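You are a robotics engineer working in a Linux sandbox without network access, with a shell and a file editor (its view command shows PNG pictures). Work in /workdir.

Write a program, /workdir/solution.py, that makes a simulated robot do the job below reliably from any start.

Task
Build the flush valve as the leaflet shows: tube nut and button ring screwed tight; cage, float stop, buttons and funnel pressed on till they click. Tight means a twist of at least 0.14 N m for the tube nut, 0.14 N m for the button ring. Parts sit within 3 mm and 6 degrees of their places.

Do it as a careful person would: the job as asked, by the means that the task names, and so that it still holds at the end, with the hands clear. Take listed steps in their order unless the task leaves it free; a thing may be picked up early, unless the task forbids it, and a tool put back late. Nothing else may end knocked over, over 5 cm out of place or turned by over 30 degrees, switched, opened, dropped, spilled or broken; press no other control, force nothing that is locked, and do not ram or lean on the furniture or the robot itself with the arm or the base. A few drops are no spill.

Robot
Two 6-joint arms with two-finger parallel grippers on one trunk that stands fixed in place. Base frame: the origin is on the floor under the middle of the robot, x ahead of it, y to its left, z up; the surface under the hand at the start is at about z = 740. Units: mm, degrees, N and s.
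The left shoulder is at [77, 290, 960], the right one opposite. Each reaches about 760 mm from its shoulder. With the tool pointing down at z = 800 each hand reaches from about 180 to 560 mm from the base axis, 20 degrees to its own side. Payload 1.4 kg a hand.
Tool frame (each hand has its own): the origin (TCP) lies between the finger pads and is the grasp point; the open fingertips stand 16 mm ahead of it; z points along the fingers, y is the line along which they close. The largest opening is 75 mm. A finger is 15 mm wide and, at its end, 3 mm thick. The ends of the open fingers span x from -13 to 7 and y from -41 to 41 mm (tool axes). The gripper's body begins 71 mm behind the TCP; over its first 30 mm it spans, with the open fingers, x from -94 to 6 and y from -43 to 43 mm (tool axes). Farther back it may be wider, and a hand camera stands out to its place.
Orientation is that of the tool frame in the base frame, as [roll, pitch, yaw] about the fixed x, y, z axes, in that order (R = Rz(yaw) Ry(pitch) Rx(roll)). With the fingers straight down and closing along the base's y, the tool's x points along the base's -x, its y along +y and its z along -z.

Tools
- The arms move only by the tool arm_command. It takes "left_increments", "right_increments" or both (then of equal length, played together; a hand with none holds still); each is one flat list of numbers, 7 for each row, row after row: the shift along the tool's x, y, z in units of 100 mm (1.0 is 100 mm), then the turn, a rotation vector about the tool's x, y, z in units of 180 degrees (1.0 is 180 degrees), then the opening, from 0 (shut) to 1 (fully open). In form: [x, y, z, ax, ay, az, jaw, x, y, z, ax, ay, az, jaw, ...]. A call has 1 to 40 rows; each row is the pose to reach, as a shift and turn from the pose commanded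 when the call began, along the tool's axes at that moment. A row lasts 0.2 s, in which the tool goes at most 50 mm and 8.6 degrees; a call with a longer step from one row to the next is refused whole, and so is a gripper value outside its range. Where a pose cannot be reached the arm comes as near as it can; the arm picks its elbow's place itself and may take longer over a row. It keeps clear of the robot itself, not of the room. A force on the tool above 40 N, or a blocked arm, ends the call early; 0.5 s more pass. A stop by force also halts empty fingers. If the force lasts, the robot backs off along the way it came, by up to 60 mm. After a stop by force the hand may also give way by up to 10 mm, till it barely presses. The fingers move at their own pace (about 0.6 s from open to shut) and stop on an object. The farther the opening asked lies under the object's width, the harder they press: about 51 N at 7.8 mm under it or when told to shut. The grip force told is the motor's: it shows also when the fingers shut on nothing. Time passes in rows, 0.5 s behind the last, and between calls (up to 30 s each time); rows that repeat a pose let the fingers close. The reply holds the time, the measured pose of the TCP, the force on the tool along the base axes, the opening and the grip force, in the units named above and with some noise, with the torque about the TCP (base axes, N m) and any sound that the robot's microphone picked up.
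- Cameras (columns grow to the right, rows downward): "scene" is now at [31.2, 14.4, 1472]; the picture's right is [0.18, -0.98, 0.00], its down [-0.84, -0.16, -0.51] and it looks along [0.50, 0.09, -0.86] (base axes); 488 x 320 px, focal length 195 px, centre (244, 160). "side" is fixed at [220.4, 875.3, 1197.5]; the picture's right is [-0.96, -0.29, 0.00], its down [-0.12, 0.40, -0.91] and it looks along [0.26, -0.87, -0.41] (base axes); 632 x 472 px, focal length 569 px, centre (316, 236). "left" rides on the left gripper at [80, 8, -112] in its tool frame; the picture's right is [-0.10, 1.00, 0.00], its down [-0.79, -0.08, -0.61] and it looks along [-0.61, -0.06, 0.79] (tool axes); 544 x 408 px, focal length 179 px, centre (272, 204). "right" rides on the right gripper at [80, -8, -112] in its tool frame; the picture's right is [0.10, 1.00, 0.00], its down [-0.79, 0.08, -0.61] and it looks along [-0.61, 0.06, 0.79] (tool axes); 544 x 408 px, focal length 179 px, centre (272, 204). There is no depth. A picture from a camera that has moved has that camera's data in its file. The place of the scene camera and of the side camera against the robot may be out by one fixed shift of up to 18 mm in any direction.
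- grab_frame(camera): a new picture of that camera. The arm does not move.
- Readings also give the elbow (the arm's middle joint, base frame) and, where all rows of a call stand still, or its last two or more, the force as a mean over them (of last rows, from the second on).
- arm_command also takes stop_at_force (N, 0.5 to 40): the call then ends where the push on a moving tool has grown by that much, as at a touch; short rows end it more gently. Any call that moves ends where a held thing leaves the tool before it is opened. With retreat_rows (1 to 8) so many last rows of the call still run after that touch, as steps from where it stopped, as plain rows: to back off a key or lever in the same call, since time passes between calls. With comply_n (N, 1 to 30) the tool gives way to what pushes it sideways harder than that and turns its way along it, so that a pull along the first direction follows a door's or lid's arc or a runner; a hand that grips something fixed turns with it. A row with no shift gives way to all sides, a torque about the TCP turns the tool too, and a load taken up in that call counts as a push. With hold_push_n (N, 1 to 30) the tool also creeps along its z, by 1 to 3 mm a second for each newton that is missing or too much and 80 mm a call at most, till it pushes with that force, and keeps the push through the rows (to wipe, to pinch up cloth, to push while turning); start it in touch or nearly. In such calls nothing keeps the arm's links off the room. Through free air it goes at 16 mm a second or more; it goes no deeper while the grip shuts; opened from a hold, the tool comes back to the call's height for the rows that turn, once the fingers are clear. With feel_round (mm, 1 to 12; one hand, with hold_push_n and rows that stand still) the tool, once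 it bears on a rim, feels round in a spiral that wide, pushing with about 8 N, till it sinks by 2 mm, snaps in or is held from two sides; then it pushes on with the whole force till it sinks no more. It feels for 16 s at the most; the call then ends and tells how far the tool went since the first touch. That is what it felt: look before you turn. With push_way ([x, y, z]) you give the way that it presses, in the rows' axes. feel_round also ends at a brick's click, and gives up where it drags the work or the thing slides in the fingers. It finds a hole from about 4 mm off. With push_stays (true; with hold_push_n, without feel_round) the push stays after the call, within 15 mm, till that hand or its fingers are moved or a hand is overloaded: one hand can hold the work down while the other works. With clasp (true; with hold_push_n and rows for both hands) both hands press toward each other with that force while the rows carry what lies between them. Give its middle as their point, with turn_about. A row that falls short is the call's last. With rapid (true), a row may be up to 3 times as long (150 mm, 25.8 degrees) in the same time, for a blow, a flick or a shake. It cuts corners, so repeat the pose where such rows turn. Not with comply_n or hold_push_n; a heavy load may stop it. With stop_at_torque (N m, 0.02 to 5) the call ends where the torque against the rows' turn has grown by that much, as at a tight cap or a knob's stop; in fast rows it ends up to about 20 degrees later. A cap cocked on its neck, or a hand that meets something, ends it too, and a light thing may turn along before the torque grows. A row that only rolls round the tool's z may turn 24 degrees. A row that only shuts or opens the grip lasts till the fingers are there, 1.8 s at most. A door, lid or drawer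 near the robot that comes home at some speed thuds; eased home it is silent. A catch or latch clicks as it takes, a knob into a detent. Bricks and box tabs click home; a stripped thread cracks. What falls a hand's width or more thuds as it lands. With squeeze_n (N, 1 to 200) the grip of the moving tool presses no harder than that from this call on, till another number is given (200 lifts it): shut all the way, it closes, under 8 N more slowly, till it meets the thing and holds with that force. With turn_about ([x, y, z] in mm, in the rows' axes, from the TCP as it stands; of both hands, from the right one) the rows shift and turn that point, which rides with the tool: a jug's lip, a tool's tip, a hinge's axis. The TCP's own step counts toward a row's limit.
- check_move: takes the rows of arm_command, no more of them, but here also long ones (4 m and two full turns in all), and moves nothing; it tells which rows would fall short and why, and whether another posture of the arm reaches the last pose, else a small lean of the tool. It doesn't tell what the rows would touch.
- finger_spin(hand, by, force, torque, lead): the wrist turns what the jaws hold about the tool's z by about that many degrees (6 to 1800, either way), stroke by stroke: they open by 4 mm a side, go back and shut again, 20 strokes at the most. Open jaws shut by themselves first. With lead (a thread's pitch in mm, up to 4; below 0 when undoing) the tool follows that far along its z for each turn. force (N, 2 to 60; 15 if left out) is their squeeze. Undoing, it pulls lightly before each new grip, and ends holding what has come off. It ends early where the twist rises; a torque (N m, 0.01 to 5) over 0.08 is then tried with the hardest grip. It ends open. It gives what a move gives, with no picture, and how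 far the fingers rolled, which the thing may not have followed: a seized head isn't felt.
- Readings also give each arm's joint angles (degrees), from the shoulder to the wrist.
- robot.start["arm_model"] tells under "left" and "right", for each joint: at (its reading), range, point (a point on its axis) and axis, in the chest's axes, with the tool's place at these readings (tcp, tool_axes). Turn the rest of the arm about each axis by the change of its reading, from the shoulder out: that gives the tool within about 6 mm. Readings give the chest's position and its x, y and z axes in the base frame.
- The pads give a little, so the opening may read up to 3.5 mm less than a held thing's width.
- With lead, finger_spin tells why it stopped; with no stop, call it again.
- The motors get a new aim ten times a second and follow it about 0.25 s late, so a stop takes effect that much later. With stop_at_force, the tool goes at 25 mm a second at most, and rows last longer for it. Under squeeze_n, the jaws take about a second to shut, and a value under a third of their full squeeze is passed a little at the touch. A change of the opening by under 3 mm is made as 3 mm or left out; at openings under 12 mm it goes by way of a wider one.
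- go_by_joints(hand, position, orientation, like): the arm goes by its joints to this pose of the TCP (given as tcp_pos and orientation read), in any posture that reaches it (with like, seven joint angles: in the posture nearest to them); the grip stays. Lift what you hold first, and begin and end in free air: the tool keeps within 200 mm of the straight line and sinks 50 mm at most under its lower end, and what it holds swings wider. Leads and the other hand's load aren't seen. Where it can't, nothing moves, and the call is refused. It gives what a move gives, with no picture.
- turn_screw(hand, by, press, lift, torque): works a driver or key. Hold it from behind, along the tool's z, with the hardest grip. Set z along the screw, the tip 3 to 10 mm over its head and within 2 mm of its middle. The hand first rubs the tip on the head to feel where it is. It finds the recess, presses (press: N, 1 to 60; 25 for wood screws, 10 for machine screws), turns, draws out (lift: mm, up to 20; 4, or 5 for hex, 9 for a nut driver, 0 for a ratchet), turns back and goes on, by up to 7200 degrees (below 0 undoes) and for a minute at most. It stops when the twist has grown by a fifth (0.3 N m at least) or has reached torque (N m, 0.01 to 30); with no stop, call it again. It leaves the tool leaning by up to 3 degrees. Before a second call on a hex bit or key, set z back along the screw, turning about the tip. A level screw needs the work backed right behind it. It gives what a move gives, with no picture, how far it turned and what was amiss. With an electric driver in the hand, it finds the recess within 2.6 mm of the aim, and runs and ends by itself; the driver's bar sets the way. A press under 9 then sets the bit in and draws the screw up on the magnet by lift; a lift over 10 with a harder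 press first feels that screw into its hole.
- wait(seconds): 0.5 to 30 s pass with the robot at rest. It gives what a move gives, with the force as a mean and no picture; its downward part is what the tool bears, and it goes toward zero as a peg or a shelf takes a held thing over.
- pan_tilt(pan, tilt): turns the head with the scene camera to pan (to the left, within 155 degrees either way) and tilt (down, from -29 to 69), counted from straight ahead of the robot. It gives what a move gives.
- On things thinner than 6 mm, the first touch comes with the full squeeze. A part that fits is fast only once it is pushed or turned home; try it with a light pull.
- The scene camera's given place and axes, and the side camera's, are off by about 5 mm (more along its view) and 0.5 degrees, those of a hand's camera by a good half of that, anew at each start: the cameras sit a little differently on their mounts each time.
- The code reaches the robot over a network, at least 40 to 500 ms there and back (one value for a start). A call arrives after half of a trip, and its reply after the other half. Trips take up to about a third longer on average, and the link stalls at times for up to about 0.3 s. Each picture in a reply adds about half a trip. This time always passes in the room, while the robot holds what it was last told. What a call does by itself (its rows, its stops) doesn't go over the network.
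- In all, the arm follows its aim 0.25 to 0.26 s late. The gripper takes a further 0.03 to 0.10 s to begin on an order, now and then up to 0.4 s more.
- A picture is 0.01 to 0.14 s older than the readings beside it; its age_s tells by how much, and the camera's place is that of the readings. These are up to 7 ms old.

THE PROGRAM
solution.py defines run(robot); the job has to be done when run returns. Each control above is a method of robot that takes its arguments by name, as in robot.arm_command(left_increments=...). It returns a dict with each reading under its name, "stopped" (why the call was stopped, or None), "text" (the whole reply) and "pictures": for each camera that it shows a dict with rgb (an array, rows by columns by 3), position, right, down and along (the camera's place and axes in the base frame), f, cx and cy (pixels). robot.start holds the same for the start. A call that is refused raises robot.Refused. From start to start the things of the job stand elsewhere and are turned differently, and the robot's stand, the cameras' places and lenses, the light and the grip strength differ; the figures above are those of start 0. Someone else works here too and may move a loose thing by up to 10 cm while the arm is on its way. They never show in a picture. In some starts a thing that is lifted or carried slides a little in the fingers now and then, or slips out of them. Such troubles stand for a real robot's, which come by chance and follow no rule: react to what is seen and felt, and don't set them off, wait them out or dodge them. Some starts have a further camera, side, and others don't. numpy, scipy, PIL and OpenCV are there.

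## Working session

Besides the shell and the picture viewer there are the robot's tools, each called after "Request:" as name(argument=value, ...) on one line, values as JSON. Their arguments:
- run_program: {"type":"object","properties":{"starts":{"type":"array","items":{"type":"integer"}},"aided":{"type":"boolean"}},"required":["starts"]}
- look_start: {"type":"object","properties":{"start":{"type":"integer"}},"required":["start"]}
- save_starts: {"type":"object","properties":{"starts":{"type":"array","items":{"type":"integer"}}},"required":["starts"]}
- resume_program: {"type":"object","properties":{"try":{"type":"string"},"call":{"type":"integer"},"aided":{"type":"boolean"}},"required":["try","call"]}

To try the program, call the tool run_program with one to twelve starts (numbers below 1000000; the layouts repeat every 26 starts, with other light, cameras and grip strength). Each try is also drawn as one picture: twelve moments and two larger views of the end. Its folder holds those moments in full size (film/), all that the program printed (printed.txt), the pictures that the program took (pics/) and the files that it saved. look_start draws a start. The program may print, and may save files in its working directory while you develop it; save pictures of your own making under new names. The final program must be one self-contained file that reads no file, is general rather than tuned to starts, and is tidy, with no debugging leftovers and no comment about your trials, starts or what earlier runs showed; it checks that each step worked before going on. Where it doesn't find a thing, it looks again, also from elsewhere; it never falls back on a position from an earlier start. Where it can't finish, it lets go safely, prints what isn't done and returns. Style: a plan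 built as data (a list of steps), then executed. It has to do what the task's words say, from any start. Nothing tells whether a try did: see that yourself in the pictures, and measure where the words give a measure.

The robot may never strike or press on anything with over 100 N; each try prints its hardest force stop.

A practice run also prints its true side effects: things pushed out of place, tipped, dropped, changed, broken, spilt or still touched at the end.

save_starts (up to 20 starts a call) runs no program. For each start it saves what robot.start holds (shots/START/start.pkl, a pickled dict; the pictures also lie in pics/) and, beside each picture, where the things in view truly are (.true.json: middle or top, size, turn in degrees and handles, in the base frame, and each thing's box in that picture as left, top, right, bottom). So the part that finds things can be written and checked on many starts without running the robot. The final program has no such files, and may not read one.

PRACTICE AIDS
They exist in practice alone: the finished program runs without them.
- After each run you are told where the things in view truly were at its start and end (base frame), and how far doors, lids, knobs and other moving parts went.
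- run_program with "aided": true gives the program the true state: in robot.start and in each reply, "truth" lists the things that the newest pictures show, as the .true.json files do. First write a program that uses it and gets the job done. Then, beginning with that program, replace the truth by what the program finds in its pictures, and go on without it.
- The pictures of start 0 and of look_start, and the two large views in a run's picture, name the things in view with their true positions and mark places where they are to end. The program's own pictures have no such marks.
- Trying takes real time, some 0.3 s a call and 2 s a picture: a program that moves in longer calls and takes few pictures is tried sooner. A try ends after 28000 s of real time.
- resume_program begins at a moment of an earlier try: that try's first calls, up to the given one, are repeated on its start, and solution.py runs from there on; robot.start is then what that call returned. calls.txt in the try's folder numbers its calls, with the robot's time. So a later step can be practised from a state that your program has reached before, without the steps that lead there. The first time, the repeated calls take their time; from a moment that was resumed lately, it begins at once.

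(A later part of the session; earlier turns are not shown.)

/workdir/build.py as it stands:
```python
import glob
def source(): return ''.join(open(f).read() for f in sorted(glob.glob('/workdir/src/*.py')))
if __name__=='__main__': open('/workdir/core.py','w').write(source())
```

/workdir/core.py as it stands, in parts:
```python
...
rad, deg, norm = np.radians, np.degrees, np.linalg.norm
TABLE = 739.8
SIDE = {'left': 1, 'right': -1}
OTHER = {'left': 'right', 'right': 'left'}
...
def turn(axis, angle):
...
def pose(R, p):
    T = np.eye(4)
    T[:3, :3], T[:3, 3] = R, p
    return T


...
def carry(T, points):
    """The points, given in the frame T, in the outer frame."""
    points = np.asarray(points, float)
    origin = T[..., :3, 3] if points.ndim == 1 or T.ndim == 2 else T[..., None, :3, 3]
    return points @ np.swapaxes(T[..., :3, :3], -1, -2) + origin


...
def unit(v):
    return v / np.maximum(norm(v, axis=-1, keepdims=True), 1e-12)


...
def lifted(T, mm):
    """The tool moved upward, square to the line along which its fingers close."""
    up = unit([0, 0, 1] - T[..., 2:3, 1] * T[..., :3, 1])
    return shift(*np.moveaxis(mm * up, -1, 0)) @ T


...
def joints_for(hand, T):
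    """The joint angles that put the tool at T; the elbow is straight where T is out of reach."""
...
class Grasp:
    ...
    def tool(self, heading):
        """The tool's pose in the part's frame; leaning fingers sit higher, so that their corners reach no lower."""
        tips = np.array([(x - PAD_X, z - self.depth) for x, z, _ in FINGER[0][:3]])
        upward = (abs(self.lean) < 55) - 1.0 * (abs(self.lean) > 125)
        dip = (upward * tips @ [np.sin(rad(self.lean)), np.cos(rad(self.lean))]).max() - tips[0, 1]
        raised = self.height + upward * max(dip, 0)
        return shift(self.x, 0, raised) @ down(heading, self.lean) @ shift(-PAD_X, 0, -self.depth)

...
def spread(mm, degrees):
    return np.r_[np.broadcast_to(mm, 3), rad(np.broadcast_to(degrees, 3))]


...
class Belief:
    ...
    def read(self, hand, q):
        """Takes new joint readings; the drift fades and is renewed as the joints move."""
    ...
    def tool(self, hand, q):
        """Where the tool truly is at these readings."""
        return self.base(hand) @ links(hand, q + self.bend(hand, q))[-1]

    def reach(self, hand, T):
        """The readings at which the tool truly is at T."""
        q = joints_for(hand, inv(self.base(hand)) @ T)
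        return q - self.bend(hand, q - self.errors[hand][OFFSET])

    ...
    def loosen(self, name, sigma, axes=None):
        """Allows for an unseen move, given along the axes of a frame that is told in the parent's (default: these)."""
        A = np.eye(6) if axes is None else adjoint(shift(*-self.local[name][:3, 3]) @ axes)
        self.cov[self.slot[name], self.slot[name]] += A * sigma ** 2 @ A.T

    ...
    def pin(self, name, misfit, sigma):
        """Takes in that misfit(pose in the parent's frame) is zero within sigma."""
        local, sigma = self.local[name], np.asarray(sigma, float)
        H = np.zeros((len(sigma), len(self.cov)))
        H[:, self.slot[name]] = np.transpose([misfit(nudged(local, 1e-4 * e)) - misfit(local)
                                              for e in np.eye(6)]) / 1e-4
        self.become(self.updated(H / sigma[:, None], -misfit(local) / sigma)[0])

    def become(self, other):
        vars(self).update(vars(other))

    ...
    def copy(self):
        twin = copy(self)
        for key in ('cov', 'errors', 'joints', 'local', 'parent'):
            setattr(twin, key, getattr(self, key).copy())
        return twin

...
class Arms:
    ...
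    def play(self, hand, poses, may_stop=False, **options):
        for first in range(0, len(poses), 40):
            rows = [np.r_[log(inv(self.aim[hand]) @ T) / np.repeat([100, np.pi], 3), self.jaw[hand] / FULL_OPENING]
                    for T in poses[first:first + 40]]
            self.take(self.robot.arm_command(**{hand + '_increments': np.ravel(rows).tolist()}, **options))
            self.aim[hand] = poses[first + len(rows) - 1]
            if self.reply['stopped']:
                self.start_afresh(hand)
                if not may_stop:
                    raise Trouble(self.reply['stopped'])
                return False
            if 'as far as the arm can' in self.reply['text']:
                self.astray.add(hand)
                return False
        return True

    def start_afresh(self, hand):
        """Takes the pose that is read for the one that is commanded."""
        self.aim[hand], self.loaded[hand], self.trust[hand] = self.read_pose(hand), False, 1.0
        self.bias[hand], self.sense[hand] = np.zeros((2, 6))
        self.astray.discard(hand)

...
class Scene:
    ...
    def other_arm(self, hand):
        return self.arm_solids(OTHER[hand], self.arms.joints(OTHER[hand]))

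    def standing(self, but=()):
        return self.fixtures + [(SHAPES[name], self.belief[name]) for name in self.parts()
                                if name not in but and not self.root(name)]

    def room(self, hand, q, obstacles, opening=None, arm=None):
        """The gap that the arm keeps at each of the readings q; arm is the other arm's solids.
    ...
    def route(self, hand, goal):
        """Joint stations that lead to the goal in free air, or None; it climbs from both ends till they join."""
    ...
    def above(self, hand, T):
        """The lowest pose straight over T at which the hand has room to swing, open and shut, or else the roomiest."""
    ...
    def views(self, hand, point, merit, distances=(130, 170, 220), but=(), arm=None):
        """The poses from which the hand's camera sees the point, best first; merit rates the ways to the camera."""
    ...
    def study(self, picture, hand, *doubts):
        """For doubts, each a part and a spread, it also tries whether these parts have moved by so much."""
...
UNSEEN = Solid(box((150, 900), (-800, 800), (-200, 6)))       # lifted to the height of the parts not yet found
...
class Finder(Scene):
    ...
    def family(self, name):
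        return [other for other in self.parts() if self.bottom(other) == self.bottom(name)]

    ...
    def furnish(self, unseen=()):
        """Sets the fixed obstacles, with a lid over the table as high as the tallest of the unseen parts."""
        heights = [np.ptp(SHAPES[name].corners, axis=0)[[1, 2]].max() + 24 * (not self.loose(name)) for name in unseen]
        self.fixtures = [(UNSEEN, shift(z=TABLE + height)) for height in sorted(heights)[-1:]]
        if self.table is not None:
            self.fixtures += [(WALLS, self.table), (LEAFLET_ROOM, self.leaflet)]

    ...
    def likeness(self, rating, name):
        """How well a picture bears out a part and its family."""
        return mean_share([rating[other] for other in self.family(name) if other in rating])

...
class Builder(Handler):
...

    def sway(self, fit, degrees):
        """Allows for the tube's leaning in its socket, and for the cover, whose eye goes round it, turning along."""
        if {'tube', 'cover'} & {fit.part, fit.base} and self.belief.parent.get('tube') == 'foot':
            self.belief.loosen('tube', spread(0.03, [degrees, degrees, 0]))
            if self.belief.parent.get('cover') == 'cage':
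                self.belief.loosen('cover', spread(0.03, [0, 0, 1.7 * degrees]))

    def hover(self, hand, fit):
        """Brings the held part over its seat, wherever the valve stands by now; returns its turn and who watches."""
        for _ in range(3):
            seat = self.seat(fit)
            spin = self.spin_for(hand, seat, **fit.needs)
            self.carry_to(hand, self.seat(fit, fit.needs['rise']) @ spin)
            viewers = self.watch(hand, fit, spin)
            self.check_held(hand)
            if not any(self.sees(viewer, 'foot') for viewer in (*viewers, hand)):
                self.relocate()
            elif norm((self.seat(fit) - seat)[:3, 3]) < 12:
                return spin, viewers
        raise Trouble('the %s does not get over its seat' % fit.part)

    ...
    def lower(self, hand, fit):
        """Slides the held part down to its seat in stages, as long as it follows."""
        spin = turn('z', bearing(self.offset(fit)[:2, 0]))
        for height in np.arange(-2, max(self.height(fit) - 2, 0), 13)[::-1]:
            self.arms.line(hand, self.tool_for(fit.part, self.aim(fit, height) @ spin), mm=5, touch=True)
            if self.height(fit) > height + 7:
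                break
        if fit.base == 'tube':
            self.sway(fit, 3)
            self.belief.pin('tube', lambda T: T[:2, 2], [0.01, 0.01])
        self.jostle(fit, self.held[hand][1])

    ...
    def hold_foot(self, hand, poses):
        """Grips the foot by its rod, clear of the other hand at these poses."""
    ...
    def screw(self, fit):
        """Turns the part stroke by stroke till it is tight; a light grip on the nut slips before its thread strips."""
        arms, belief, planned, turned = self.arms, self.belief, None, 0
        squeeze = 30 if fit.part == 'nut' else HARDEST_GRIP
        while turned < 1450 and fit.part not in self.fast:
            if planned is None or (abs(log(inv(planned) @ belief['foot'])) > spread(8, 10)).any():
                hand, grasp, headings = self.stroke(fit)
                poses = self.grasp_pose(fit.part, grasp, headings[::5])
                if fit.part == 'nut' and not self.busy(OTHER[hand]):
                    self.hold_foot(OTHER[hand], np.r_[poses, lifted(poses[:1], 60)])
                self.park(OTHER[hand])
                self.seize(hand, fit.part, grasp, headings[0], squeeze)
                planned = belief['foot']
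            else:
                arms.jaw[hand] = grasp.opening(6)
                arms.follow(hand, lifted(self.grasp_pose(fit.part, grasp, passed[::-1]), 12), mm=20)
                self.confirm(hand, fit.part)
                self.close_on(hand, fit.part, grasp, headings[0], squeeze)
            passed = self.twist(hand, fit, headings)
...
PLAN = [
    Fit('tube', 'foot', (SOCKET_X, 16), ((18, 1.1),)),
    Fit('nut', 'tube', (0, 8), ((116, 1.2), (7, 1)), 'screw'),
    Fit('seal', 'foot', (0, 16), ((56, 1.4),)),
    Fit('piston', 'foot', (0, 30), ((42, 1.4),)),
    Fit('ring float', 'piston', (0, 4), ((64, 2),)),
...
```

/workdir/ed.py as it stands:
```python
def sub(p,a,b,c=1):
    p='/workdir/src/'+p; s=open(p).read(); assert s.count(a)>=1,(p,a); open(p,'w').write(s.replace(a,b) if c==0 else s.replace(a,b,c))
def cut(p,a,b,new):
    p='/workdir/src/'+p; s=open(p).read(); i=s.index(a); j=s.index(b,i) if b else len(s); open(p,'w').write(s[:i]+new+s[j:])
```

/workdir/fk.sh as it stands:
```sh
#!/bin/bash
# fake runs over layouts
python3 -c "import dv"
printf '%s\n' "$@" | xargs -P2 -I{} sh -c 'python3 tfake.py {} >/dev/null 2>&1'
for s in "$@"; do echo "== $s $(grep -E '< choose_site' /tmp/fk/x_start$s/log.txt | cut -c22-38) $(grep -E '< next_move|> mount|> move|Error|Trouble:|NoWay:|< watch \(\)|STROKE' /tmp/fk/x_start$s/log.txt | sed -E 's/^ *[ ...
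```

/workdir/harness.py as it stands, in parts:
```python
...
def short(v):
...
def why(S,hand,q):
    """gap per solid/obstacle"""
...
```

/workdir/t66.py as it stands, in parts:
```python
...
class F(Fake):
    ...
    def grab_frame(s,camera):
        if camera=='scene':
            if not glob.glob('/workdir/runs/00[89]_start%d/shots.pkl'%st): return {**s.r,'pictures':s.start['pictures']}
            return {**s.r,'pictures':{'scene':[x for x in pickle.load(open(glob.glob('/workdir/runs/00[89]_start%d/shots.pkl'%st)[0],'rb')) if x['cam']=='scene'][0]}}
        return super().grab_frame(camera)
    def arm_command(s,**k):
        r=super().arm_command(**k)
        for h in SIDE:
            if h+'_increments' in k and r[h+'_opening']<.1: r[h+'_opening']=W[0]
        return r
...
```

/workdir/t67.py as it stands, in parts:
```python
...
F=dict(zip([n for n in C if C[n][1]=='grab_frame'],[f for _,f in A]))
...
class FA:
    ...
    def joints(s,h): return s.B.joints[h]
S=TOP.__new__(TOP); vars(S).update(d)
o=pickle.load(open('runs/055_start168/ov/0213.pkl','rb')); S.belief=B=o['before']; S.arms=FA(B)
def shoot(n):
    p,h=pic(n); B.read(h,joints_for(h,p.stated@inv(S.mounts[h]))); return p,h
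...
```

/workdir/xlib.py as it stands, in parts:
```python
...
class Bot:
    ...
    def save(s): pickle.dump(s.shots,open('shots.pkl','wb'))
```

```bash
cd /workdir; grep -ln "def sway" src/*.py; python3 - <<'E'
from ed import *
import glob,os
f=[os.path.basename(x) for x in glob.glob('src/*.py') if 'def sway' in open(x).read()][0]
p='src/'+f; s=open(p).read()
a='''    def hover(self, hand, fit):'''
b='''    def stand_tube(self, fit, degrees):
        """Takes the tube to be upright within so many degrees, however it was seen to lean before."""
        self.sway(fit, 5 * degrees)
        self.belief.pin('tube', lambda T: T[:2, 2], rad([degrees, degrees]))

    def hover(self, hand, fit):'''
assert s.count(a)==1; s=s.replace(a,b)
a='''            self.sway(fit, 3)
            self.belief.pin('tube', lambda T: T[:2, 2], [0.01, 0.01])
'''
assert s.count(a)==1; s=s.replace(a,'''            self.stand_tube(fit, 0.6)
''')
a='''                    self.hold_foot(OTHER[hand], np.r_[poses, lifted(poses[:1], 60)])
'''
assert s.count(a)==1; s=s.replace(a,a+'''                    self.stand_tube(fit, 1.7)
''')
open(p,'w').write(s)
E
python3 -c "import dv"; diff sol_v4.py core.py; grep -n "    def pin" -A8 core.py; grep -n "^rad\|rad, deg\|deg, rad" core.py
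cat > t71.py <<'E'
class Refused(Exception): pass
from t67 import *
B.loosen('foot',spread([15,15,.1],[.1,.1,8])); B.loosen('tube',spread(.03,[2,2,0]))
for n in (219,223,226,231): p,h=shoot(n); S.study(p,h)
good=B.copy(); now=[0]
S.shoot=lambda hand: shoot(now[0])[0]
def sees(n):
    now[0]=n; S.arms.o['left']=28 if F[n].endswith('left.png') else 15
    return S.sees('left' if F[n].endswith('left.png') else 'right','nut')
for lean in ((0,0),(3,2),(-3,2),(0,4),(0,-4),(4,0),(-6,3)):
    line='%8s'%(lean,)
    for pre,post in (((197,200),(205,207,208)),((252,255),(259,261,262)),((455,458),(463,465,466))):
        B.become(good.copy()); B.local['tube']=B.local['tube']@turn('x',lean[0])@turn('y',lean[1])
        r=[sees(n) for n in pre]; S.stand_tube(PLAN[1],1.7); r+=[sees(n) for n in post]
        line+=' | %s lean %s like %.2f'%(''.join('Y' if x else '-' for x in r),deg(B['tube'][:2,2]).round(1),S.likeness(S.study(*shoot(post[-1])),'nut'))
    print(line)
E
time python3 t71.py
```

```text
src/j_build.py
2390a2391,2395
>     def stand_tube(self, fit, degrees):
>         """Takes the tube to be upright within so many degrees, however it was seen to lean before."""
>         self.sway(fit, 5 * degrees)
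>         self.belief.pin('tube', lambda T: T[:2, 2], rad([degrees, degrees]))
> 
2457,2458c2462
<             self.sway(fit, 3)
<             self.belief.pin('tube', lambda T: T[:2, 2], [0.01, 0.01])
---
>             self.stand_tube(fit, 0.6)
2591a2596
>                     self.stand_tube(fit, 1.7)
878:    def pin(self, name, misfit, sigma):
879-        """Takes in that misfit(pose in the parent's frame) is zero within sigma."""
880-        local, sigma = self.local[name], np.asarray(sigma, float)
881-        H = np.zeros((len(sigma), len(self.cov)))
882-        H[:, self.slot[name]] = np.transpose([misfit(nudged(local, 1e-4 * e)) - misfit(local)
883-                                              for e in np.eye(6)]) / 1e-4
884-        self.become(self.updated(H / sigma[:, None], -misfit(local) / sigma)[0])
885-
886-    def become(self, other):
20:rad, deg, norm = np.radians, np.degrees, np.linalg.norm
  (0, 0) | YYYYY lean [-0.1  0.1] like 0.78 | YYYYY lean [-0.2 -0. ] like 0.73 | YYYYY lean [-0.6 -0.2] like 0.81
  (3, 2) | YYYYY lean [-0.1  0.1] like 0.78 | YYYYY lean [-0.1  0. ] like 0.76 | YYYYY lean [-0.6 -0.2] like 0.79
 (-3, 2) | YYYYY lean [-0.1  0. ] like 0.78 | YYYYY lean [-0.2 -0. ] like 0.73 | YYYYY lean [-0.6 -0.2] like 0.81
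  (0, 4) | YYYYY lean [-0.1  0.1] like 0.75 | YYYYY lean [-0.2 -0. ] like 0.74 | YYYYY lean [-0.7 -0.1] like 0.81
 (0, -4) | YYYYY lean [-0.1  0.1] like 0.74 | YYYYY lean [-0.1 -0. ] like 0.77 | YYYYY lean [-0.6 -0.2] like 0.81
  (4, 0) | YYYYY lean [-0.1  0.1] like 0.77 | YYYYY lean [-0.2 -0. ] like 0.75 | YYYYY lean [-0.8 -0. ] like 0.80
 (-6, 3) | YYYYY lean [-0.1  0.1] like 0.78 | YYYYY lean [-0.2 -0. ] like 0.73 | YYYYY lean [-0.6 -0.2] like 0.83
real	0m31.609s
user	0m31.495s
sys	0m0.088s
```

```bash
cd /workdir; cat > exp_text.py <<'E'
import numpy as np
from PIL import Image
def run(robot):
    print(robot.start['stopped']); print(robot.start['text'][:1800])
    Image.fromarray(np.uint8(robot.grab_frame(camera='scene')['pictures']['scene']['rgb'])).save('my_scene.png')
    Image.fromarray(np.uint8(robot.grab_frame(camera='left')['pictures']['left']['rgb'])).save('my_left.png')
    for k in range(2):
        r=robot.arm_command(left_increments=[0,0,0,0,0,0,0.37]*6)
        print('still:',r['left_tcp_pos'],r['left_orientation'],r['stopped'],[l for l in r['text'].split('\n') if 'arm can' in l or 'command' in l])
E
cp exp_text.py solution.py
```

```text
(no output)
```

Request:
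resume_program(try="054_start168", call=472)

```text
start 168: the program ran to its end; ended at 919 s after 4 calls; force stops 1, the hardest at 42 N; side effects: none; picture: runs/056_start168/film.png
truly, at the start (base frame, mm): valve foot middle [459.0, 155.0, 790.0], turned -165.0 degrees; valve seal middle [306.0, 421.0, 747.0], turned 73.0 degrees; valve piston middle [343.0, 610.0, 774.0], turned -119.0 degrees; ring float middle [554.0, 428.0, 755.0], turned -134.0 degrees; overflow tube middle [513.0, 6.0, 807.0], turned -85.0 degrees; side float middle [270.0, 314.0, 754.0], turned -16.0 degrees; valve cover middle [390.0, -184.0, 755.0], turned -99.0 degrees; tube nut middle [327.0, 85.0, 747.0], turned -41.0 degrees; valve cage middle [283.0, 233.0, 768.0], turned 93.0 degrees; float stop middle [413.0, 405.0, 748.0], turned 144.0 degrees; button ring middle [421.0, -53.0, 747.0], turned -62.0 degrees; large flush button middle [604.0, 299.0, 749.0], turned -98.0 degrees; small flush button middle [315.0, 26.0, 747.0], turned -102.0 degrees; overflow funnel middle [298.0, -57.0, 753.0], turned -39.0 degrees; leaflet middle [744.0, 243.0, 873.0], turned -90.0 degrees
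truly, at the end (base frame, mm): valve foot middle [266.0, -36.0, 790.0], turned -113.0 degrees; valve seal middle [306.0, 421.0, 747.0], turned 73.0 degrees; valve piston middle [343.0, 610.0, 774.0], turned -119.0 degrees; ring float middle [554.0, 428.0, 755.0], turned -134.0 degrees; overflow tube middle [245.0, -87.0, 823.0], turned -16.0 degrees; side float middle [270.0, 314.0, 754.0], turned -16.0 degrees; valve cover middle [390.0, -184.0, 755.0], turned -99.0 degrees; tube nut middle [245.0, -87.0, 778.0], turned -105.0 degrees; valve cage middle [283.0, 233.0, 768.0], turned 93.0 degrees; float stop middle [413.0, 405.0, 748.0], turned 144.0 degrees; button ring middle [421.0, -53.0, 747.0], turned -62.0 degrees; large flush button middle [604.0, 299.0, 749.0], turned -98.0 degrees; small flush button middle [281.0, 142.0, 747.0], turned -132.0 degrees; overflow funnel middle [382.0, -304.0, 753.0], turned 123.0 degrees
stopped in row 10 (right hand): the force on the tool passed its limit at 42 N (the readings are from after the stop) (hand on the other arm); the commanded pose is now the measured one
time_s: 915.2
left_tcp_pos: [253.2, -11.9, 875.6]
left_orientation: [-166.7, -51.8, -131.6]
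left_contact_force: [-4.3, 1.8, 0.6]
left_ft_torque: [-0.1, -0.08, -0.06]
left_opening: 24.2
left_gripper_force: 0.0
left_joint angles: [32.6, 25.3, 0.0, 125.6, 19.0, 37.7, 92.4]
left_elbow: [171.8, 228.1, 1199.0]
right_tcp_pos: [219.9, -41.9, 922.2]
right_orientation: [-167.0, 10.2, -127.9]
right_contact_force: [0.8, 3.2, -0.1]
right_ft_torque: [0.0, -0.19, -0.05]
right_opening: 53.8
right_gripper_force: 0.1
right_joint angles: [64.5, 10.7, 0.0, 106.1, 56.1, 104.9, 12.7]
right_elbow: [89.0, -237.9, 1218.9]
right joints allow a turn about the tool's z of: [110.0, -130.0]
chest position: [-0.1, 0.2, 960.0]
chest axes: [[1.0, 0.0, 0.0], [0.0, 1.0, 0.0], [0.0, 0.0, 1.0]]
head pan, tilt: [-0.1, 58.0]
stops so far: 1, the hardest at 42 N
stopped in row 10 (right hand): the force on the tool passed its limit at 42 N (the readings are from after the stop) (hand on the other arm); the commanded pose is now the measured one
still: [255.2, -12.1, 871.0] [-168.7, -50.7, -129.2] None []
still: [255.2, -12.1, 871.0] [-168.7, -50.7, -129.2] None []
```

```bash
cd /workdir; cp sol_v4.py solution.py; ls -d runs/* | tail -2
```

```text
runs/055_start168
runs/056_start168
```

```bash
cd /workdir; sed -n 1215,1313p core.py; sed -n 1355,1396p core.py; grep -n "def go_and_see" -A16 core.py; grep -n "def approach" -A22 core.py
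```

```text
                for name in self.parts() if self.root(name) == hand and opening is None]
        solids = gripper(hand, opening or round(self.arms.opening(hand)))
        return [(solid, frames[-1]) for solid in solids] + held + [(solid, frames[k]) for k, solid in ARM_LINKS]

    def other_arm(self, hand):
        return self.arm_solids(OTHER[hand], self.arms.joints(OTHER[hand]))

    def standing(self, but=()):
        return self.fixtures + [(SHAPES[name], self.belief[name]) for name in self.parts()
                                if name not in but and not self.root(name)]

    def room(self, hand, q, obstacles, opening=None, arm=None):
        """The gap that the arm keeps at each of the readings q; arm is the other arm's solids.

        With an opening given the hand is at work, and its fingertips may come closer than the rest.
        """
        solids, least = self.arm_solids(hand, q, opening), np.full(len(q), FAR)
        for k, (solid, poses) in enumerate(solids):
            near = obstacles + [(TRUNK, np.eye(4))] * (k < len(solids) - 2)
            gaps = np.minimum(clearance(solid, poses, near), headroom(solid, poses))
            least = np.minimum(least, 3 * gaps + 1.5 if opening and k == 0 else gaps)
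            if arm:
                least = np.minimum(least, clearance(solid, poses, arm, ARM_MARGIN))
        return least

    def ease_of(self, hand, poses, obstacles, opening, rise=40, strict=True, push=0, arm=None):
        """How well the hand works at each pose, up to rise mm above it, and pushing down; -inf where it can't."""
        merit, flat = np.full(poses.shape[:-2], -np.inf), poses.reshape(-1, 4, 4)
        k = np.flatnonzero((flat[:, 2, 2] < 0.1) & (abs(flat[:, 2, 1]) < 0.55))
        q, raised = self.belief.reach(hand, flat[k]), self.belief.reach(hand, lifted(flat[k], rise))
        pressed = self.arms.pushing(hand, q, [0, 0, 12], push)
        margin = np.min([joint_margin(q), joint_margin(raised), joint_margin(pressed) + 4], axis=0)
        keep = (margin > (7 if strict else 1)) & (abs(q - raised).max(1) < 60)
        keep &= np.all([headroom(solid, flat[k]) > 0.5 for solid in gripper(hand, opening)], axis=0)
        k, margin = k[keep], margin[keep]
        gap = self.room(hand, q[keep], obstacles, opening, self.other_arm(hand) if self.busy(OTHER[hand]) else arm)
        for solid, T in self.arm_solids(hand, pressed[keep], opening)[:-2] if push else ():
            gap = np.minimum(gap, clearance(solid, T, [(TRUNK, np.eye(4))], ARM_MARGIN))
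        slant = ((180 - tilt(flat[k])) / 40) ** 2 + 4 * abs(flat[k, 2, 1])
        cost = 12 / gap.clip(0.5, 15) + 12 / margin.clip(1, 30) + slant
        merit.flat[k] = np.where(gap > (3 if strict else 0.5), -cost, -np.inf)
        return merit

    def grasp_merits(self, hand, name, T, spare, **needs):
        """Rates every grasp and heading for the part at T."""
        (every, clear), obstacles = grasps(name), self.standing([name])
        merit = np.full(clear.shape, -np.inf)
        for width in {g.width for g in every}:
            rows = [k for k, g in enumerate(every) if g.width == width and clear[k].any()]
            poses = T @ np.array([every[k].tool(HEADINGS) for k in rows])
            usable = clear[rows]
            rated = np.full(usable.shape, -np.inf)
            rated[usable] = self.ease_of(hand, poses[usable], obstacles, every[rows[0]].opening(spare), **needs)
            merit[rows] = rated
        return merit

    def route(self, hand, goal):
        """Joint stations that lead to the goal in free air, or None; it climbs from both ends till they join."""
        belief, obstacles, arm = self.belief, self.standing(), self.other_arm(hand)
        ends = np.array([self.arms.joints(hand), goal])
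        gaps, places = self.room(hand, ends, obstacles, arm=arm), belief.tool(hand, ends)[:, :3, 3]
        ceiling, known = max(places[:, 2].max() + 150, TABLE + 480), {}

        def free(a, b, margin):
            key = a.tobytes() + b.tobytes(), margin
            if key not in known:
                q = np.linspace(a, b, int(abs(b - a).max() / 2.5) + 3)
                track = belief.tool(hand, q)[:, :3, 3]
                wanted = np.minimum(margin, (gaps - 1.5 + margin / 150 * norm(track[:, None] - places, axis=2)).min(1))
                known[key] = track[:, 2].max() < ceiling and (self.room(hand, q, obstacles, arm=arm) >= wanted).all()
            return known[key]

        def climb(q, margin, jitter):
            chain = [q]
            for rise in (30, 50, 60, 70):
                T = belief.tool(hand, chain[-1])
                steps = np.r_[[belief.reach(hand, shift(z=rise) @ T)],
                              chain[-1] + self.random.normal(0, jitter, (40, 6))]
                steps = steps.clip(JOINT_MIN + 3, JOINT_MAX - 3)
                gain = (belief.tool(hand, steps)[:, 2, 3] - T[2, 3]).clip(None, rise)
                merit = gain + 2 * self.room(hand, steps, obstacles, arm=arm) - norm(steps - chain[-1], axis=1) / 4
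                chain += list(islice((q for q in steps[best_first(merit)[:6]] if free(chain[-1], q, margin)), 1))
            return chain

        if gaps[1] < 0:
            return None
        if free(*ends, 18):
            return [goal]
        for margin, jitter in ((18, 4), (18, 8), (18, 14), (14, 20), (12, 8), (12, 14), (10, 25), (10, 25)):
            out, back = (climb(q, margin, jitter) for q in ends)
            for i, j in sorted(np.ndindex(len(out), len(back)), key=sum):
                if free(out[i], back[j], margin):
                    way = out[:i + 1] + back[j::-1]
                    for k in range(len(way) - 2, 0, -1):
                        if free(way[k - 1], way[k + 1], margin):
                            del way[k]
                    return way[1:]
        return None

    def make_way(self, hand, poses, opening=None):
        """Parks the other hand if it is near where this one is going to work."""
        solids = self.arm_solids(hand, self.belief.reach(hand, np.array(poses)), opening)
        if min(clearance(solid, T, self.other_arm(hand), ARM_MARGIN).min() for solid, T in solids) < 18:
            self.park(OTHER[hand])

    def views(self, hand, point, merit, distances=(130, 170, 220), but=(), arm=None):
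        """The poses from which the hand's camera sees the point, best first; merit rates the ways to the camera."""
        mount = self.belief.local[hand + ' camera']
        rays = np.array([(turn('y', -a) @ turn('x', b))[:3, 2]
                         for a, b in ((14, -28), (14, 28), (33, -38), (33, 38), (0, -40), (0, 40))])
        spots = mount[:3, 3] + np.multiply.outer(distances, rays).reshape(-1, 3)
        heading, lean = np.mgrid[-180:180:15, -25:81:13].reshape(2, -1)
        poses = (shift(*point) @ down(heading, lean)[:, None] @ shift(*-spots.T)).reshape(-1, 4, 4)
        poses = np.r_[poses, [self.belief[hand]]]
        q = self.belief.reach(hand, poses)
        eyes, seen = carry(poses, mount[:3, 3]), carry(inv(poses @ mount), point)
        score = merit(unit(eyes - point)) - np.log(seen[:, 2].clip(1)) - norm(q - self.arms.joints(hand), axis=1) / 400
        score[-1] += 0.3 if (abs(seen[-1, :2]) / [0.9, 0.6] < seen[-1, 2]).all() else -np.inf
        keep = (joint_margin(q) > 6) & np.isfinite(score) & (abs(q[:, 0]) < 100)
        arm = self.other_arm(hand) if arm is None else arm
        for solid, T in self.standing(but) + arm[1:2]:
            if solid.distance(carry(inv(T), point)) > 0:
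                keep[keep] = ~solid.hides(carry(inv(T), eyes[keep]), carry(inv(T), point))
        keep[-1] &= not any(solid.hides(mount[None, :3, 3], carry(inv(poses[-1]), point))[0]
                            for solid, _ in self.arm_solids(hand, q[-1])[:2])
        order = best_first(np.where(keep, score, -np.inf))
        for first in range(0, len(order), 60):
            batch = order[first:first + 60]
            yield from poses[batch[self.room(hand, q[batch], self.standing(), arm=arm) > 15]][::4]

    def go_and_see(self, hand, point, merit, **options):
        """Takes the hand to the best view of the point that it can get to; tells whether there was one."""
        for T in islice(self.views(hand, point, merit, **options), 3):
            try:
                if norm(log(inv(T) @ self.belief[hand])) > 1e-3:
                    self.travel(hand, T)
                return True
            except NoWay:
                continue
        return False

1386:    def go_and_see(self, hand, point, merit, **options):
1387-        """Takes the hand to the best view of the point that it can get to; tells whether there was one."""
1388-        for T in islice(self.views(hand, point, merit, **options), 3):
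1389-            try:
1390-                if norm(log(inv(T) @ self.belief[hand])) > 1e-3:
1391-                    self.travel(hand, T)
1392-                return True
1393-            except NoWay:
1394-                continue
1395-        return False
1396-
1397-    def frame(self, camera):
1398-        return Picture(self.robot.grab_frame(camera=camera)['pictures'][camera])
1399-
1400-    def shoot(self, hand):
1401-        """A picture taken with the arm at rest; the camera's stated place tells where the arm has crept to."""
1402-        for _ in range(4):
1783:    def approach(self, point, merit, distances, but=()):
1784-        """Takes either hand to where it sees a point; returns that hand, or None."""
1785-        for hand in sorted(SIDE, key=lambda hand: norm(point[:2] - shoulder(hand)[:2])):
1786-            for crowded in (True, False):
1787-                if not self.busy(hand) and self.go_and_see(hand, point, merit, distances=distances, but=but):
1788-                    return hand
1789-                if crowded and norm((self.belief[OTHER[hand]][:3, 3] - point)[:2]) < 250:
1790-                    self.park(OTHER[hand])
1791-        return None
1792-
1793-    def overlook(self, point, radius, but):
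1794-        """Takes a hand to a view from above, and from a side picked by chance, of all within a radius of the point."""
1795-        side, near = unit(self.random.normal(size=2)), max(160, 4.5 * radius)
1796-        return self.approach(point, lambda way: 0.7 * way[:, :2] @ side - 2 * abs(way[:, 2] - 0.8),
1797-                             near + np.array([0, 50, 110, 180]), but)
1798-
1799-    def relocate(self):
1800-        """Finds the valve again after it has been moved."""
1801-        family = self.family('foot')
1802-        self.furnish(family)
1803-        for _ in range(6):
1804-            hand = self.overlook(carry(self.belief['foot'], [0, 0, 50]), 65, family)
1805-            if hand and self.sees(hand, 'foot', 60, range(0, 360, 20)):
```

```bash
cd /workdir; grep -n "^ARM_MARGIN\|^ARM_LINKS" -A4 core.py | head -20; grep -n "^def gripper" -B1 -A16 core.py; grep -n "^def clearance" -A18 core.py; cat > t72.py <<'E'
class Refused(Exception): pass
from t67 import *
for n in (458,466): shoot(n)
S.arms.o={'left':24,'right':54}
B.read('left',B.reach('left',lifted(B['left'],35))); print('left',short(B['left']),B.joints['left'].round())
first=S.above('right',B['right']); print('right first',short(first)); q0=B.reach('right',first)
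q1=np.array([64.5,10.7,106.1,56.1,104.9,12.7]); print(q0.round())
print('stop pose q',joints_for('right',pose(Rotation.from_euler('xyz',[-167,10.2,-127.9],degrees=True).as_matrix(),[219.9,-41.9,922.2])).round())
q1=joints_for('right',pose(Rotation.from_euler('xyz',[-167,10.2,-127.9],degrees=True).as_matrix(),[219.9,-41.9,922.2]))
for t in np.linspace(0,1.5,10):
    q=q0+(q1-q0)*t; print('%.2f'%t,short(B.tool('right',q)),'room %.0f'%S.room('right',q[None],S.standing(),arm=S.other_arm('right'))[0],why(S,'right',q))
E
python3 t72.py
```

```text
397:ARM_LINKS = ((3, Solid(box((-34, 34), (-38, 38), (-75, 32)), box((0, 90), (-33, 33), (-108, -38)))),
398-             (2, Solid(Block([(x, y, z + h) for x, z in ((0, 60), (275, 60)) for y in (-38, 38) for h in (-38, 36)]))),
399-             (1, Solid(box((-46, 46), (-52, 52), (-40, 315)))))
400-TRUNK = Solid(box((-300, 165), (-390, 390), (700, 895)), box((-80, 40), (-50, 50), (895, 1500)),
401-              *(box((5, 115), (y - 55, y + 55), (895, 1000)) for y in (-300, 300)))
386-@lru_cache(maxsize=None)
387:def gripper(hand, opening):
388-    """The fingertips, the rest of the gripper, and the camera on its stalk."""
389-    y, half = 8 * SIDE[hand], opening / 2 + 23
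390-    return (Solid(*finger_blocks(opening, FINGER[0])),
391-            Solid(*finger_blocks(opening, FINGER[1]), box((-92, 8), (-half, half), (-60, -45)),
392-                  box((-94, 8), (-46, 46), (-86, -58)), sleeve(30, 0, -190, -86, -44)),
393-            Solid(box((-20, 75), (-10, 10), (-128, -112)), box((70, 99), (y - 13, y + 13), (-135, -105))))
394-
395-
396-MITTEN = Solid(Block([(x, s * (37.5 + thick), z) for x, z, thick in FINGER[0] + FINGER[1] for s in (-1, 1)]))
397-ARM_LINKS = ((3, Solid(box((-34, 34), (-38, 38), (-75, 32)), box((0, 90), (-33, 33), (-108, -38)))),
398-             (2, Solid(Block([(x, y, z + h) for x, z in ((0, 60), (275, 60)) for y in (-38, 38) for h in (-38, 36)]))),
399-             (1, Solid(box((-46, 46), (-52, 52), (-40, 315)))))
400-TRUNK = Solid(box((-300, 165), (-390, 390), (700, 895)), box((-80, 40), (-50, 50), (895, 1500)),
401-              *(box((5, 115), (y - 55, y + 55), (895, 1000)) for y in (-300, 300)))
402-FAR, ARM_MARGIN = 30.0, 18.0
403-
405:def clearance(solid, poses, obstacles, margin=0):
406-    """For each pose, the gap between the solid and the obstacles (pairs of solid and pose) less a margin, up to FAR."""
407-    groups, centres, radii = solid.clusters
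408-    gaps, centres = np.full(len(poses), FAR + margin), carry(poses, centres)
409-    for obstacle, T in obstacles:
410-        k, g = np.nonzero(norm(centres - carry(T, obstacle.middle), axis=2) - radii < obstacle.radius + FAR + margin)
411-        if len(k):
412-            near = obstacle.distance(carry(inv(T), centres[k, g])) - radii[g] < gaps[k]
413-            k, g, M = k[near], g[near], inv(T) @ poses
414-            for i in range(0, len(k), 2000):
415-                a, b = k[i:i + 2000], g[i:i + 2000]
416-                np.minimum.at(gaps, a, obstacle.distance(carry(M[a], groups[b])).min(1))
417-    return gaps - margin
418-
419-
420-def headroom(solid, poses):
421-    """How far the solid's lowest point is above the table."""
422-    lowest = poses[..., 2, 3] + (poses[..., 2, :3] @ solid.extremes.T).min(-1)
423-    return lowest - TABLE
left T(295,4,822;yaw -105 tilt 139) [ 28.  30. 125.  18.  51. 107.]
right first T(301,-108,833;yaw -150 tilt 150)
[38. 52. 76. 81. 86.  9.]
stop pose q [ 65.  11. 106.  56. 105.  13.]
0.00 T(301,-108,833;yaw -150 tilt 150) room 7 ['tips-tube 13', 'body-tube 7']
0.17 T(293,-96,848;yaw -146 tilt 156) room -5 ['tips-tube -1', 'body-tube -1', 'body-other0 18', 'body-other1 13']
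0.33 T(283,-86,863;yaw -142 tilt 161) room -13 ['tips-tube -2', 'body-tube -2', 'body-other1 8', 'body-other2 15', 'upper-other2 15', 'upper-other3 5']
0.50 T(273,-76,878;yaw -138 tilt 166) room -21 ['tips-tube -2', 'body-tube 5', 'body-other1 18', 'body-other2 -3', 'upper-other2 4', 'upper-other3 17', 'upper-other4 13']
0.67 T(261,-68,893;yaw -134 tilt 168) room -30 ['tips-tube 12', 'body-other2 -12', 'upper-other2 18', 'upper-other4 17']
0.83 T(249,-61,907;yaw -130 tilt 167) room -28 ['body-other2 -10']
1.00 T(236,-56,920;yaw -126 tilt 163) room -23 ['body-other2 -5']
1.17 T(222,-52,933;yaw -123 tilt 158) room -2 ['body-other2 16']
1.33 T(209,-50,945;yaw -119 tilt 152) room 17 []
1.50 T(196,-49,956;yaw -115 tilt 146) room 30 []
```

```bash
cd /workdir; python3 -c "
from PIL import Image
a=Image.open('runs/056_start168/my_scene.png'); b=Image.open('runs/056_start168/my_left.png').rotate(180)
W=Image.new('RGB',(1520,640)); W.paste(a.resize((976,640),Image.LANCZOS),(0,0)); W.paste(b,(976,0)); W.save('v/a.png')"
```

```text
(no output)
```

View /workdir/v/a.png

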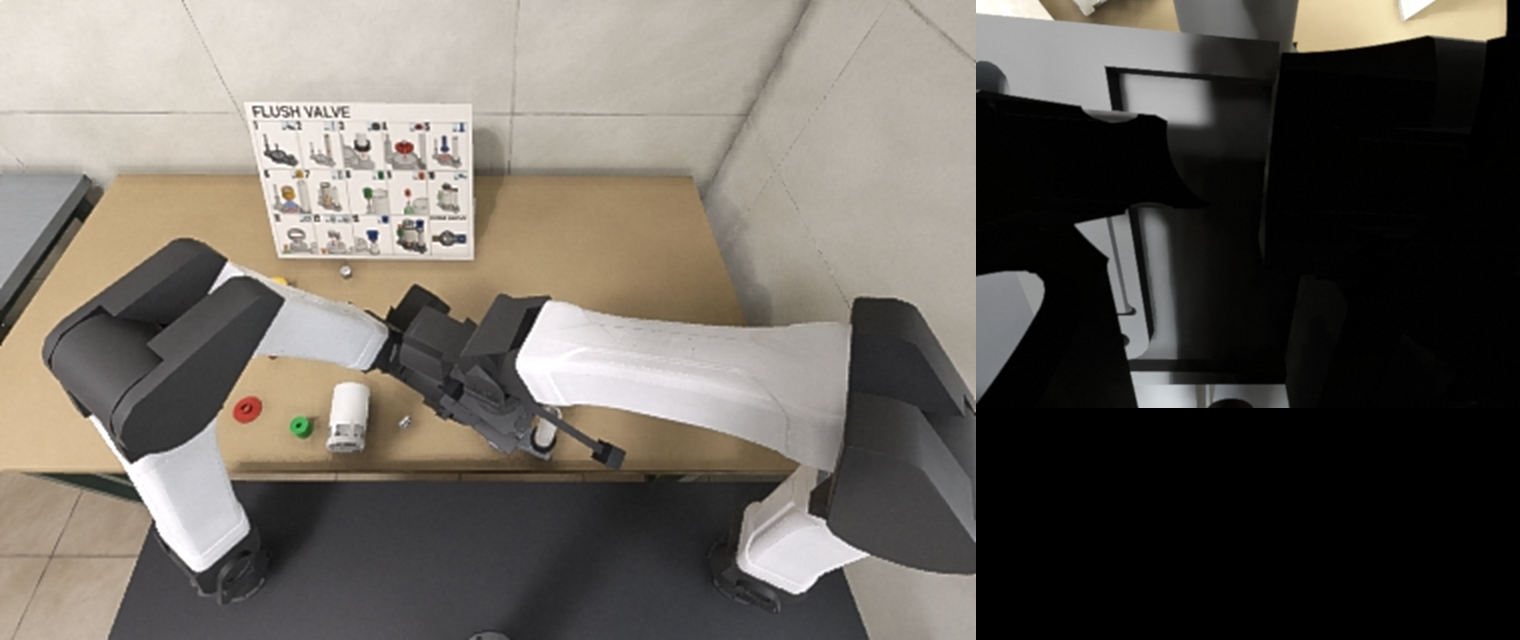

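```bash
cd /workdir; grep -n "def furnish" -A12 core.py; grep -n "fixtures" core.py; grep -n "class Scene" -A14 core.py; cat > t73.py <<'E'
class Refused(Exception): pass
from t67 import *
for n in (458,466): shoot(n)
S.arms.o={'left':24,'right':54}
B.read('left',B.reach('left',lifted(B['left'],35))); keep=B.copy()
S.furnish(); known=S.standing(); S.furnish(S.family('foot'))
first=S.above('right',B['right']); B.read('right',B.reach('right',first))
print('first',short(first),'gap',S.room('right',B.joints['right'][None],S.standing(),arm=S.other_arm('right')).round(),'known',S.room('right',B.joints['right'][None],known,arm=S.other_arm('right')).round())
point=carry(B['foot'],[0,0,50])
for k in range(10):
    side=unit(np.random.default_rng(k).normal(size=2))
    for T in islice(S.views('right',point,lambda way:0.7*way[:,:2]@side-2*abs(way[:,2]-0.8),distances=292+np.array([0,50,110,180]),but=S.family('foot')),1):
        t=time.time(); way=S.route('right',B.reach('right',S.above('right',T))); t=time.time()-t
        if way is None: print(k,short(T),'no way %.1fs'%t); continue
        st=[B.joints['right']]+way; q=np.vstack([np.linspace(a,b,25) for a,b in zip(st,st[1:])])
        print(k,short(T),len(way),'least gap to parts %.0f, to other arm %.0f'%(S.room('right',q,known).min(),S.room('right',q,[],arm=S.other_arm('right')).min()),'%.1fs'%t)
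E
python3 t73.py
```

```text
1739:    def furnish(self, unseen=()):
1740-        """Sets the fixed obstacles, with a lid over the table as high as the tallest of the unseen parts."""
1741-        heights = [np.ptp(SHAPES[name].corners, axis=0)[[1, 2]].max() + 24 * (not self.loose(name)) for name in unseen]
1742-        self.fixtures = [(UNSEEN, shift(z=TABLE + height)) for height in sorted(heights)[-1:]]
1743-        if self.table is not None:
1744-            self.fixtures += [(WALLS, self.table), (LEAFLET_ROOM, self.leaflet)]
1745-
1746-    def survey(self):
1747-        """Finds the furniture with the head's camera, and takes pictures all over the table with the hands' cameras."""
1748-        self.furnish(SHAPES)
1749-        for hand in SIDE:
1750-            self.park(hand)
1751-        views, tour = [], []
1191:        self.fixtures, self.table, self.leaflet, self.site = [], None, None, None
1223:        return self.fixtures + [(SHAPES[name], self.belief[name]) for name in self.parts()
1667:        return [(LEAFLET_ROOM, self.leaflet)] + self.standing([name])[len(self.fixtures):]
1742:        self.fixtures = [(UNSEEN, shift(z=TABLE + height)) for height in sorted(heights)[-1:]]
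1744:            self.fixtures += [(WALLS, self.table), (LEAFLET_ROOM, self.leaflet)]
1984:                        and clearance(WORK_ROOM, site[None], self.fixtures)[0] > 0):
1184:class Scene:
1185-    """What stands where, and the moves and views that this leaves free."""
1186-
1187-    def __init__(self, robot):
1188-        self.robot = robot
1189-        self.belief = Belief([*SHAPES, *MARKS, 'left camera', 'right camera', 'head'])
1190-        self.arms = Arms(robot, self.belief)
1191-        self.fixtures, self.table, self.leaflet, self.site = [], None, None, None
1192-        self.held = {}          # hand: the part that it grips, and the grasp
1193-        self.random = np.random.default_rng(0)
1194-        self.mounts = {hand: inv(self.arms.read_pose(hand)) @ Picture(robot.start['pictures'][hand]).stated
1195-                       for hand in SIDE}
1196-        for hand, mount in self.mounts.items():
1197-            self.belief.put(hand + ' camera', hand, mount, spread([2, 2, 5], 0.3), mount)
1198-        for name in MARKS:
first T(301,-108,863;yaw -150 tilt 150) gap [-56.] known [8.]
0 T(472,-191,940;yaw -150 tilt 179) 1 least gap to parts 2, to other arm 8 0.0s
1 T(503,-115,954;yaw -120 tilt 166) 1 least gap to parts 9, to other arm 8 0.0s
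2 T(429,-232,940;yaw -165 tilt 179) 1 least gap to parts -2, to other arm 8 0.0s
3 T(472,-191,940;yaw -150 tilt 179) 1 least gap to parts 2, to other arm 8 0.0s
4 T(203,-253,940;yaw 135 tilt 179) 1 least gap to parts -2, to other arm 8 0.0s
5 T(377,-259,940;yaw 180 tilt 179) 1 least gap to parts -2, to other arm 8 0.0s
6 T(503,-115,954;yaw -120 tilt 166) 1 least gap to parts 9, to other arm 8 0.0s
7 T(472,-191,940;yaw -150 tilt 179) 1 least gap to parts 2, to other arm 8 0.0s
8 T(259,-271,940;yaw 150 tilt 179) 1 least gap to parts -2, to other arm 8 0.0s
9 T(126,-36,966;yaw -105 tilt 166) 1 least gap to parts -2, to other arm -30 0.0s
```

```bash
cd /workdir; grep -ho "stopped in row[^|]*" runs/05[05]_*/log.txt runs/038_start123/log.txt 2>/dev/null | sed -E 's/[0-9.]+/N/g' | sort | uniq -c | head; python3 - <<'E'
import glob
def sub(a,b):
    fs=[p for p in glob.glob('src/*.py') if a in open(p).read()]; assert len(fs)==1,(a,fs)
    s=open(fs[0]).read(); assert s.count(a)==1; open(fs[0],'w').write(s.replace(a,b))
sub('''        belief, obstacles, arm = self.belief, self.standing(), self.other_arm(hand)
        ends = np.array([self.arms.joints(hand), goal])
        gaps, places = self.room(hand, ends, obstacles, arm=arm), belief.tool(hand, ends)[:, :3, 3]
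        ceiling, known = max(places[:, 2].max() + 150, TABLE + 480), {}
''','''        belief, obstacles, arm = self.belief, self.standing(), self.other_arm(hand)
        real = [(solid, T) for solid, T in obstacles if solid is not UNSEEN]
        groups = [obstacles] + [real] * (len(real) < len(obstacles))     # a start among unseen parts excuses no touch

        def rooms(q):
            return np.array([self.room(hand, q, group, arm=arm) for group in groups])

        ends = np.array([self.arms.joints(hand), goal])
        gaps, places = rooms(ends), belief.tool(hand, ends)[:, :3, 3]
        ceiling, known = max(places[:, 2].max() + 150, TABLE + 480), {}
''')
sub('''                wanted = np.minimum(margin, (gaps - 1.5 + margin / 150 * norm(track[:, None] - places, axis=2)).min(1))
                known[key] = track[:, 2].max() < ceiling and (self.room(hand, q, obstacles, arm=arm) >= wanted).all()
''','''                wanted = (gaps[:, None] - 1.5 + margin / 150 * norm(track[:, None] - places, axis=2)).min(2)
                known[key] = track[:, 2].max() < ceiling and (rooms(q) >= wanted.clip(None, margin)).all()
''')
sub('''        if gaps[1] < 0:
''','''        if gaps[0, 1] < 0:
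''')
sub('''            if self.reply['stopped']:
                self.start_afresh(hand)
''','''            if self.reply['stopped']:
                overloaded = 'passed its limit' in self.reply['stopped']        # that halts both arms where they are
                for halted in SIDE if overloaded else [hand]:
                    self.start_afresh(halted)
''')
E
python3 -c "import dv"; awk 'length>120' core.py; python3 t73.py
```

```text
      3 stopped in row N (left hand): the torque grew by the amount asked; the commanded pose is now the measured one 
      1 stopped in row N (right hand): the held thing left the tool; the commanded pose is now the measured one
      1 stopped in row N (right hand): the held thing left the tool; the commanded pose is now the measured one 
      2 stopped in row N (right hand): the torque grew by the amount asked; the commanded pose is now the measured one 
first T(301,-108,863;yaw -150 tilt 150) gap [-56.] known [8.]
0 T(472,-191,940;yaw -150 tilt 179) 2 least gap to parts 11, to other arm 7 0.5s
1 T(503,-115,954;yaw -120 tilt 166) 2 least gap to parts 11, to other arm 8 0.7s
2 T(429,-232,940;yaw -165 tilt 179) 2 least gap to parts 13, to other arm 8 0.5s
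3 T(472,-191,940;yaw -150 tilt 179) 2 least gap to parts 12, to other arm 8 0.6s
4 T(203,-253,940;yaw 135 tilt 179) 2 least gap to parts 12, to other arm 7 0.5s
5 T(377,-259,940;yaw 180 tilt 179) 2 least gap to parts 13, to other arm 7 0.7s
6 T(503,-115,954;yaw -120 tilt 166) 2 least gap to parts 9, to other arm 8 0.4s
7 T(472,-191,940;yaw -150 tilt 179) 2 least gap to parts 13, to other arm 7 0.6s
8 T(259,-271,940;yaw 150 tilt 179) 2 least gap to parts 9, to other arm 8 2.5s
9 T(126,-36,966;yaw -105 tilt 166) 3 least gap to parts 10, to other arm 8 2.0s
```

```bash
cd /workdir; ./fk.sh 12 0; grep -E "^== (12|0) " plans_v3.txt; python3 -m py_compile core.py && cp core.py sol_v5.py && cp core.py solution.py && rm -rf src_v5 && cp -r src src_v5; diff sol_v4.py solution.py; md5sum solution.py
```

```text
== 12 T(295,-45,740;yaw |small button l-90T |funnel  l0T |foot  l5T |tube l25 |nut r-30 STROKE right G(h9.5 l-30) ((30.0), (-90.0)) |seal l-15 |piston l0 |ring float l35 |cage l70T r5 |side float l-15 |float stop l10 |cover r5 |button ring r5 STROKE right G(h9.5 l0) ((90.0), (-60.0)) |small button l-85T l-40 |large button l20 |funnel l15 
== 0 T(370,45,740;yaw  |seal  l0T |foot  l10T |tube r20 |nut r-30 STROKE left G(h9.5 l-30) ((90.0), (15.0)) |seal l30 |piston l5 |ring float r35 |cage l95T l55T l10 |side float l0 |float stop l5 |cover r35T r15 |button ring r15 STROKE left G(h9.5 l10) ((15.0), (-135.0)) |small button r-40 |large button l30 |funnel r50T l10 
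== 0 T(370,45,740;yaw  |seal  l0T |foot  l10T |tube r20 |nut r-30 STROKE left G(h9.5 l-30) ((90.0), (15.0)) |seal l30 |piston l5 |ring float r35 |cage l95T l55T l10 |side float l0 |float stop l5 |cover r35T r15 |button ring r15 STROKE left G(h9.5 l10) ((15.0), (-135.0)) |small button r-40 |large button l30 |funnel r50T l10 
== 12 T(295,-45,740;yaw |small button l-90T |funnel  l0T |foot  l5T |tube l25 |nut r-30 STROKE right G(h9.5 l-30) ((30.0), (-90.0)) |seal l-15 |piston l0 |ring float l35 |cage l70T r5 |side float l-15 |float stop l10 |cover r5 |button ring r5 STROKE right G(h9.5 l0) ((90.0), (-60.0)) |small button l-85T l-40 |large button l20 |funnel l15 
1094c1094,1096
<                 self.start_afresh(hand)
---
>                 overloaded = 'passed its limit' in self.reply['stopped']        # that halts both arms where they are
>                 for halted in SIDE if overloaded else [hand]:
>                     self.start_afresh(halted)
1273a1276,1281
>         real = [(solid, T) for solid, T in obstacles if solid is not UNSEEN]
>         groups = [obstacles] + [real] * (len(real) < len(obstacles))     # a start among unseen parts excuses no touch
> 
>         def rooms(q):
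>             return np.array([self.room(hand, q, group, arm=arm) for group in groups])
> 
1275c1283
<         gaps, places = self.room(hand, ends, obstacles, arm=arm), belief.tool(hand, ends)[:, :3, 3]
---
>         gaps, places = rooms(ends), belief.tool(hand, ends)[:, :3, 3]
1283,1284c1291,1292
<                 wanted = np.minimum(margin, (gaps - 1.5 + margin / 150 * norm(track[:, None] - places, axis=2)).min(1))
<                 known[key] = track[:, 2].max() < ceiling and (self.room(hand, q, obstacles, arm=arm) >= wanted).all()
---
>                 wanted = (gaps[:, None] - 1.5 + margin / 150 * norm(track[:, None] - places, axis=2)).min(2)
>                 known[key] = track[:, 2].max() < ceiling and (rooms(q) >= wanted.clip(None, margin)).all()
1299c1307
<         if gaps[1] < 0:
---
>         if gaps[0, 1] < 0:
2390a2399,2403
>     def stand_tube(self, fit, degrees):
>         """Takes the tube to be upright within so many degrees, however it was seen to lean before."""
>         self.sway(fit, 5 * degrees)
>         self.belief.pin('tube', lambda T: T[:2, 2], rad([degrees, degrees]))
> 
2457,2458c2470
<             self.sway(fit, 3)
<             self.belief.pin('tube', lambda T: T[:2, 2], [0.01, 0.01])
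---
>             self.stand_tube(fit, 0.6)
2591a2604
>                     self.stand_tube(fit, 1.7)
5fed37fd92320d9d65698ffc1cabadc0  solution.py
```

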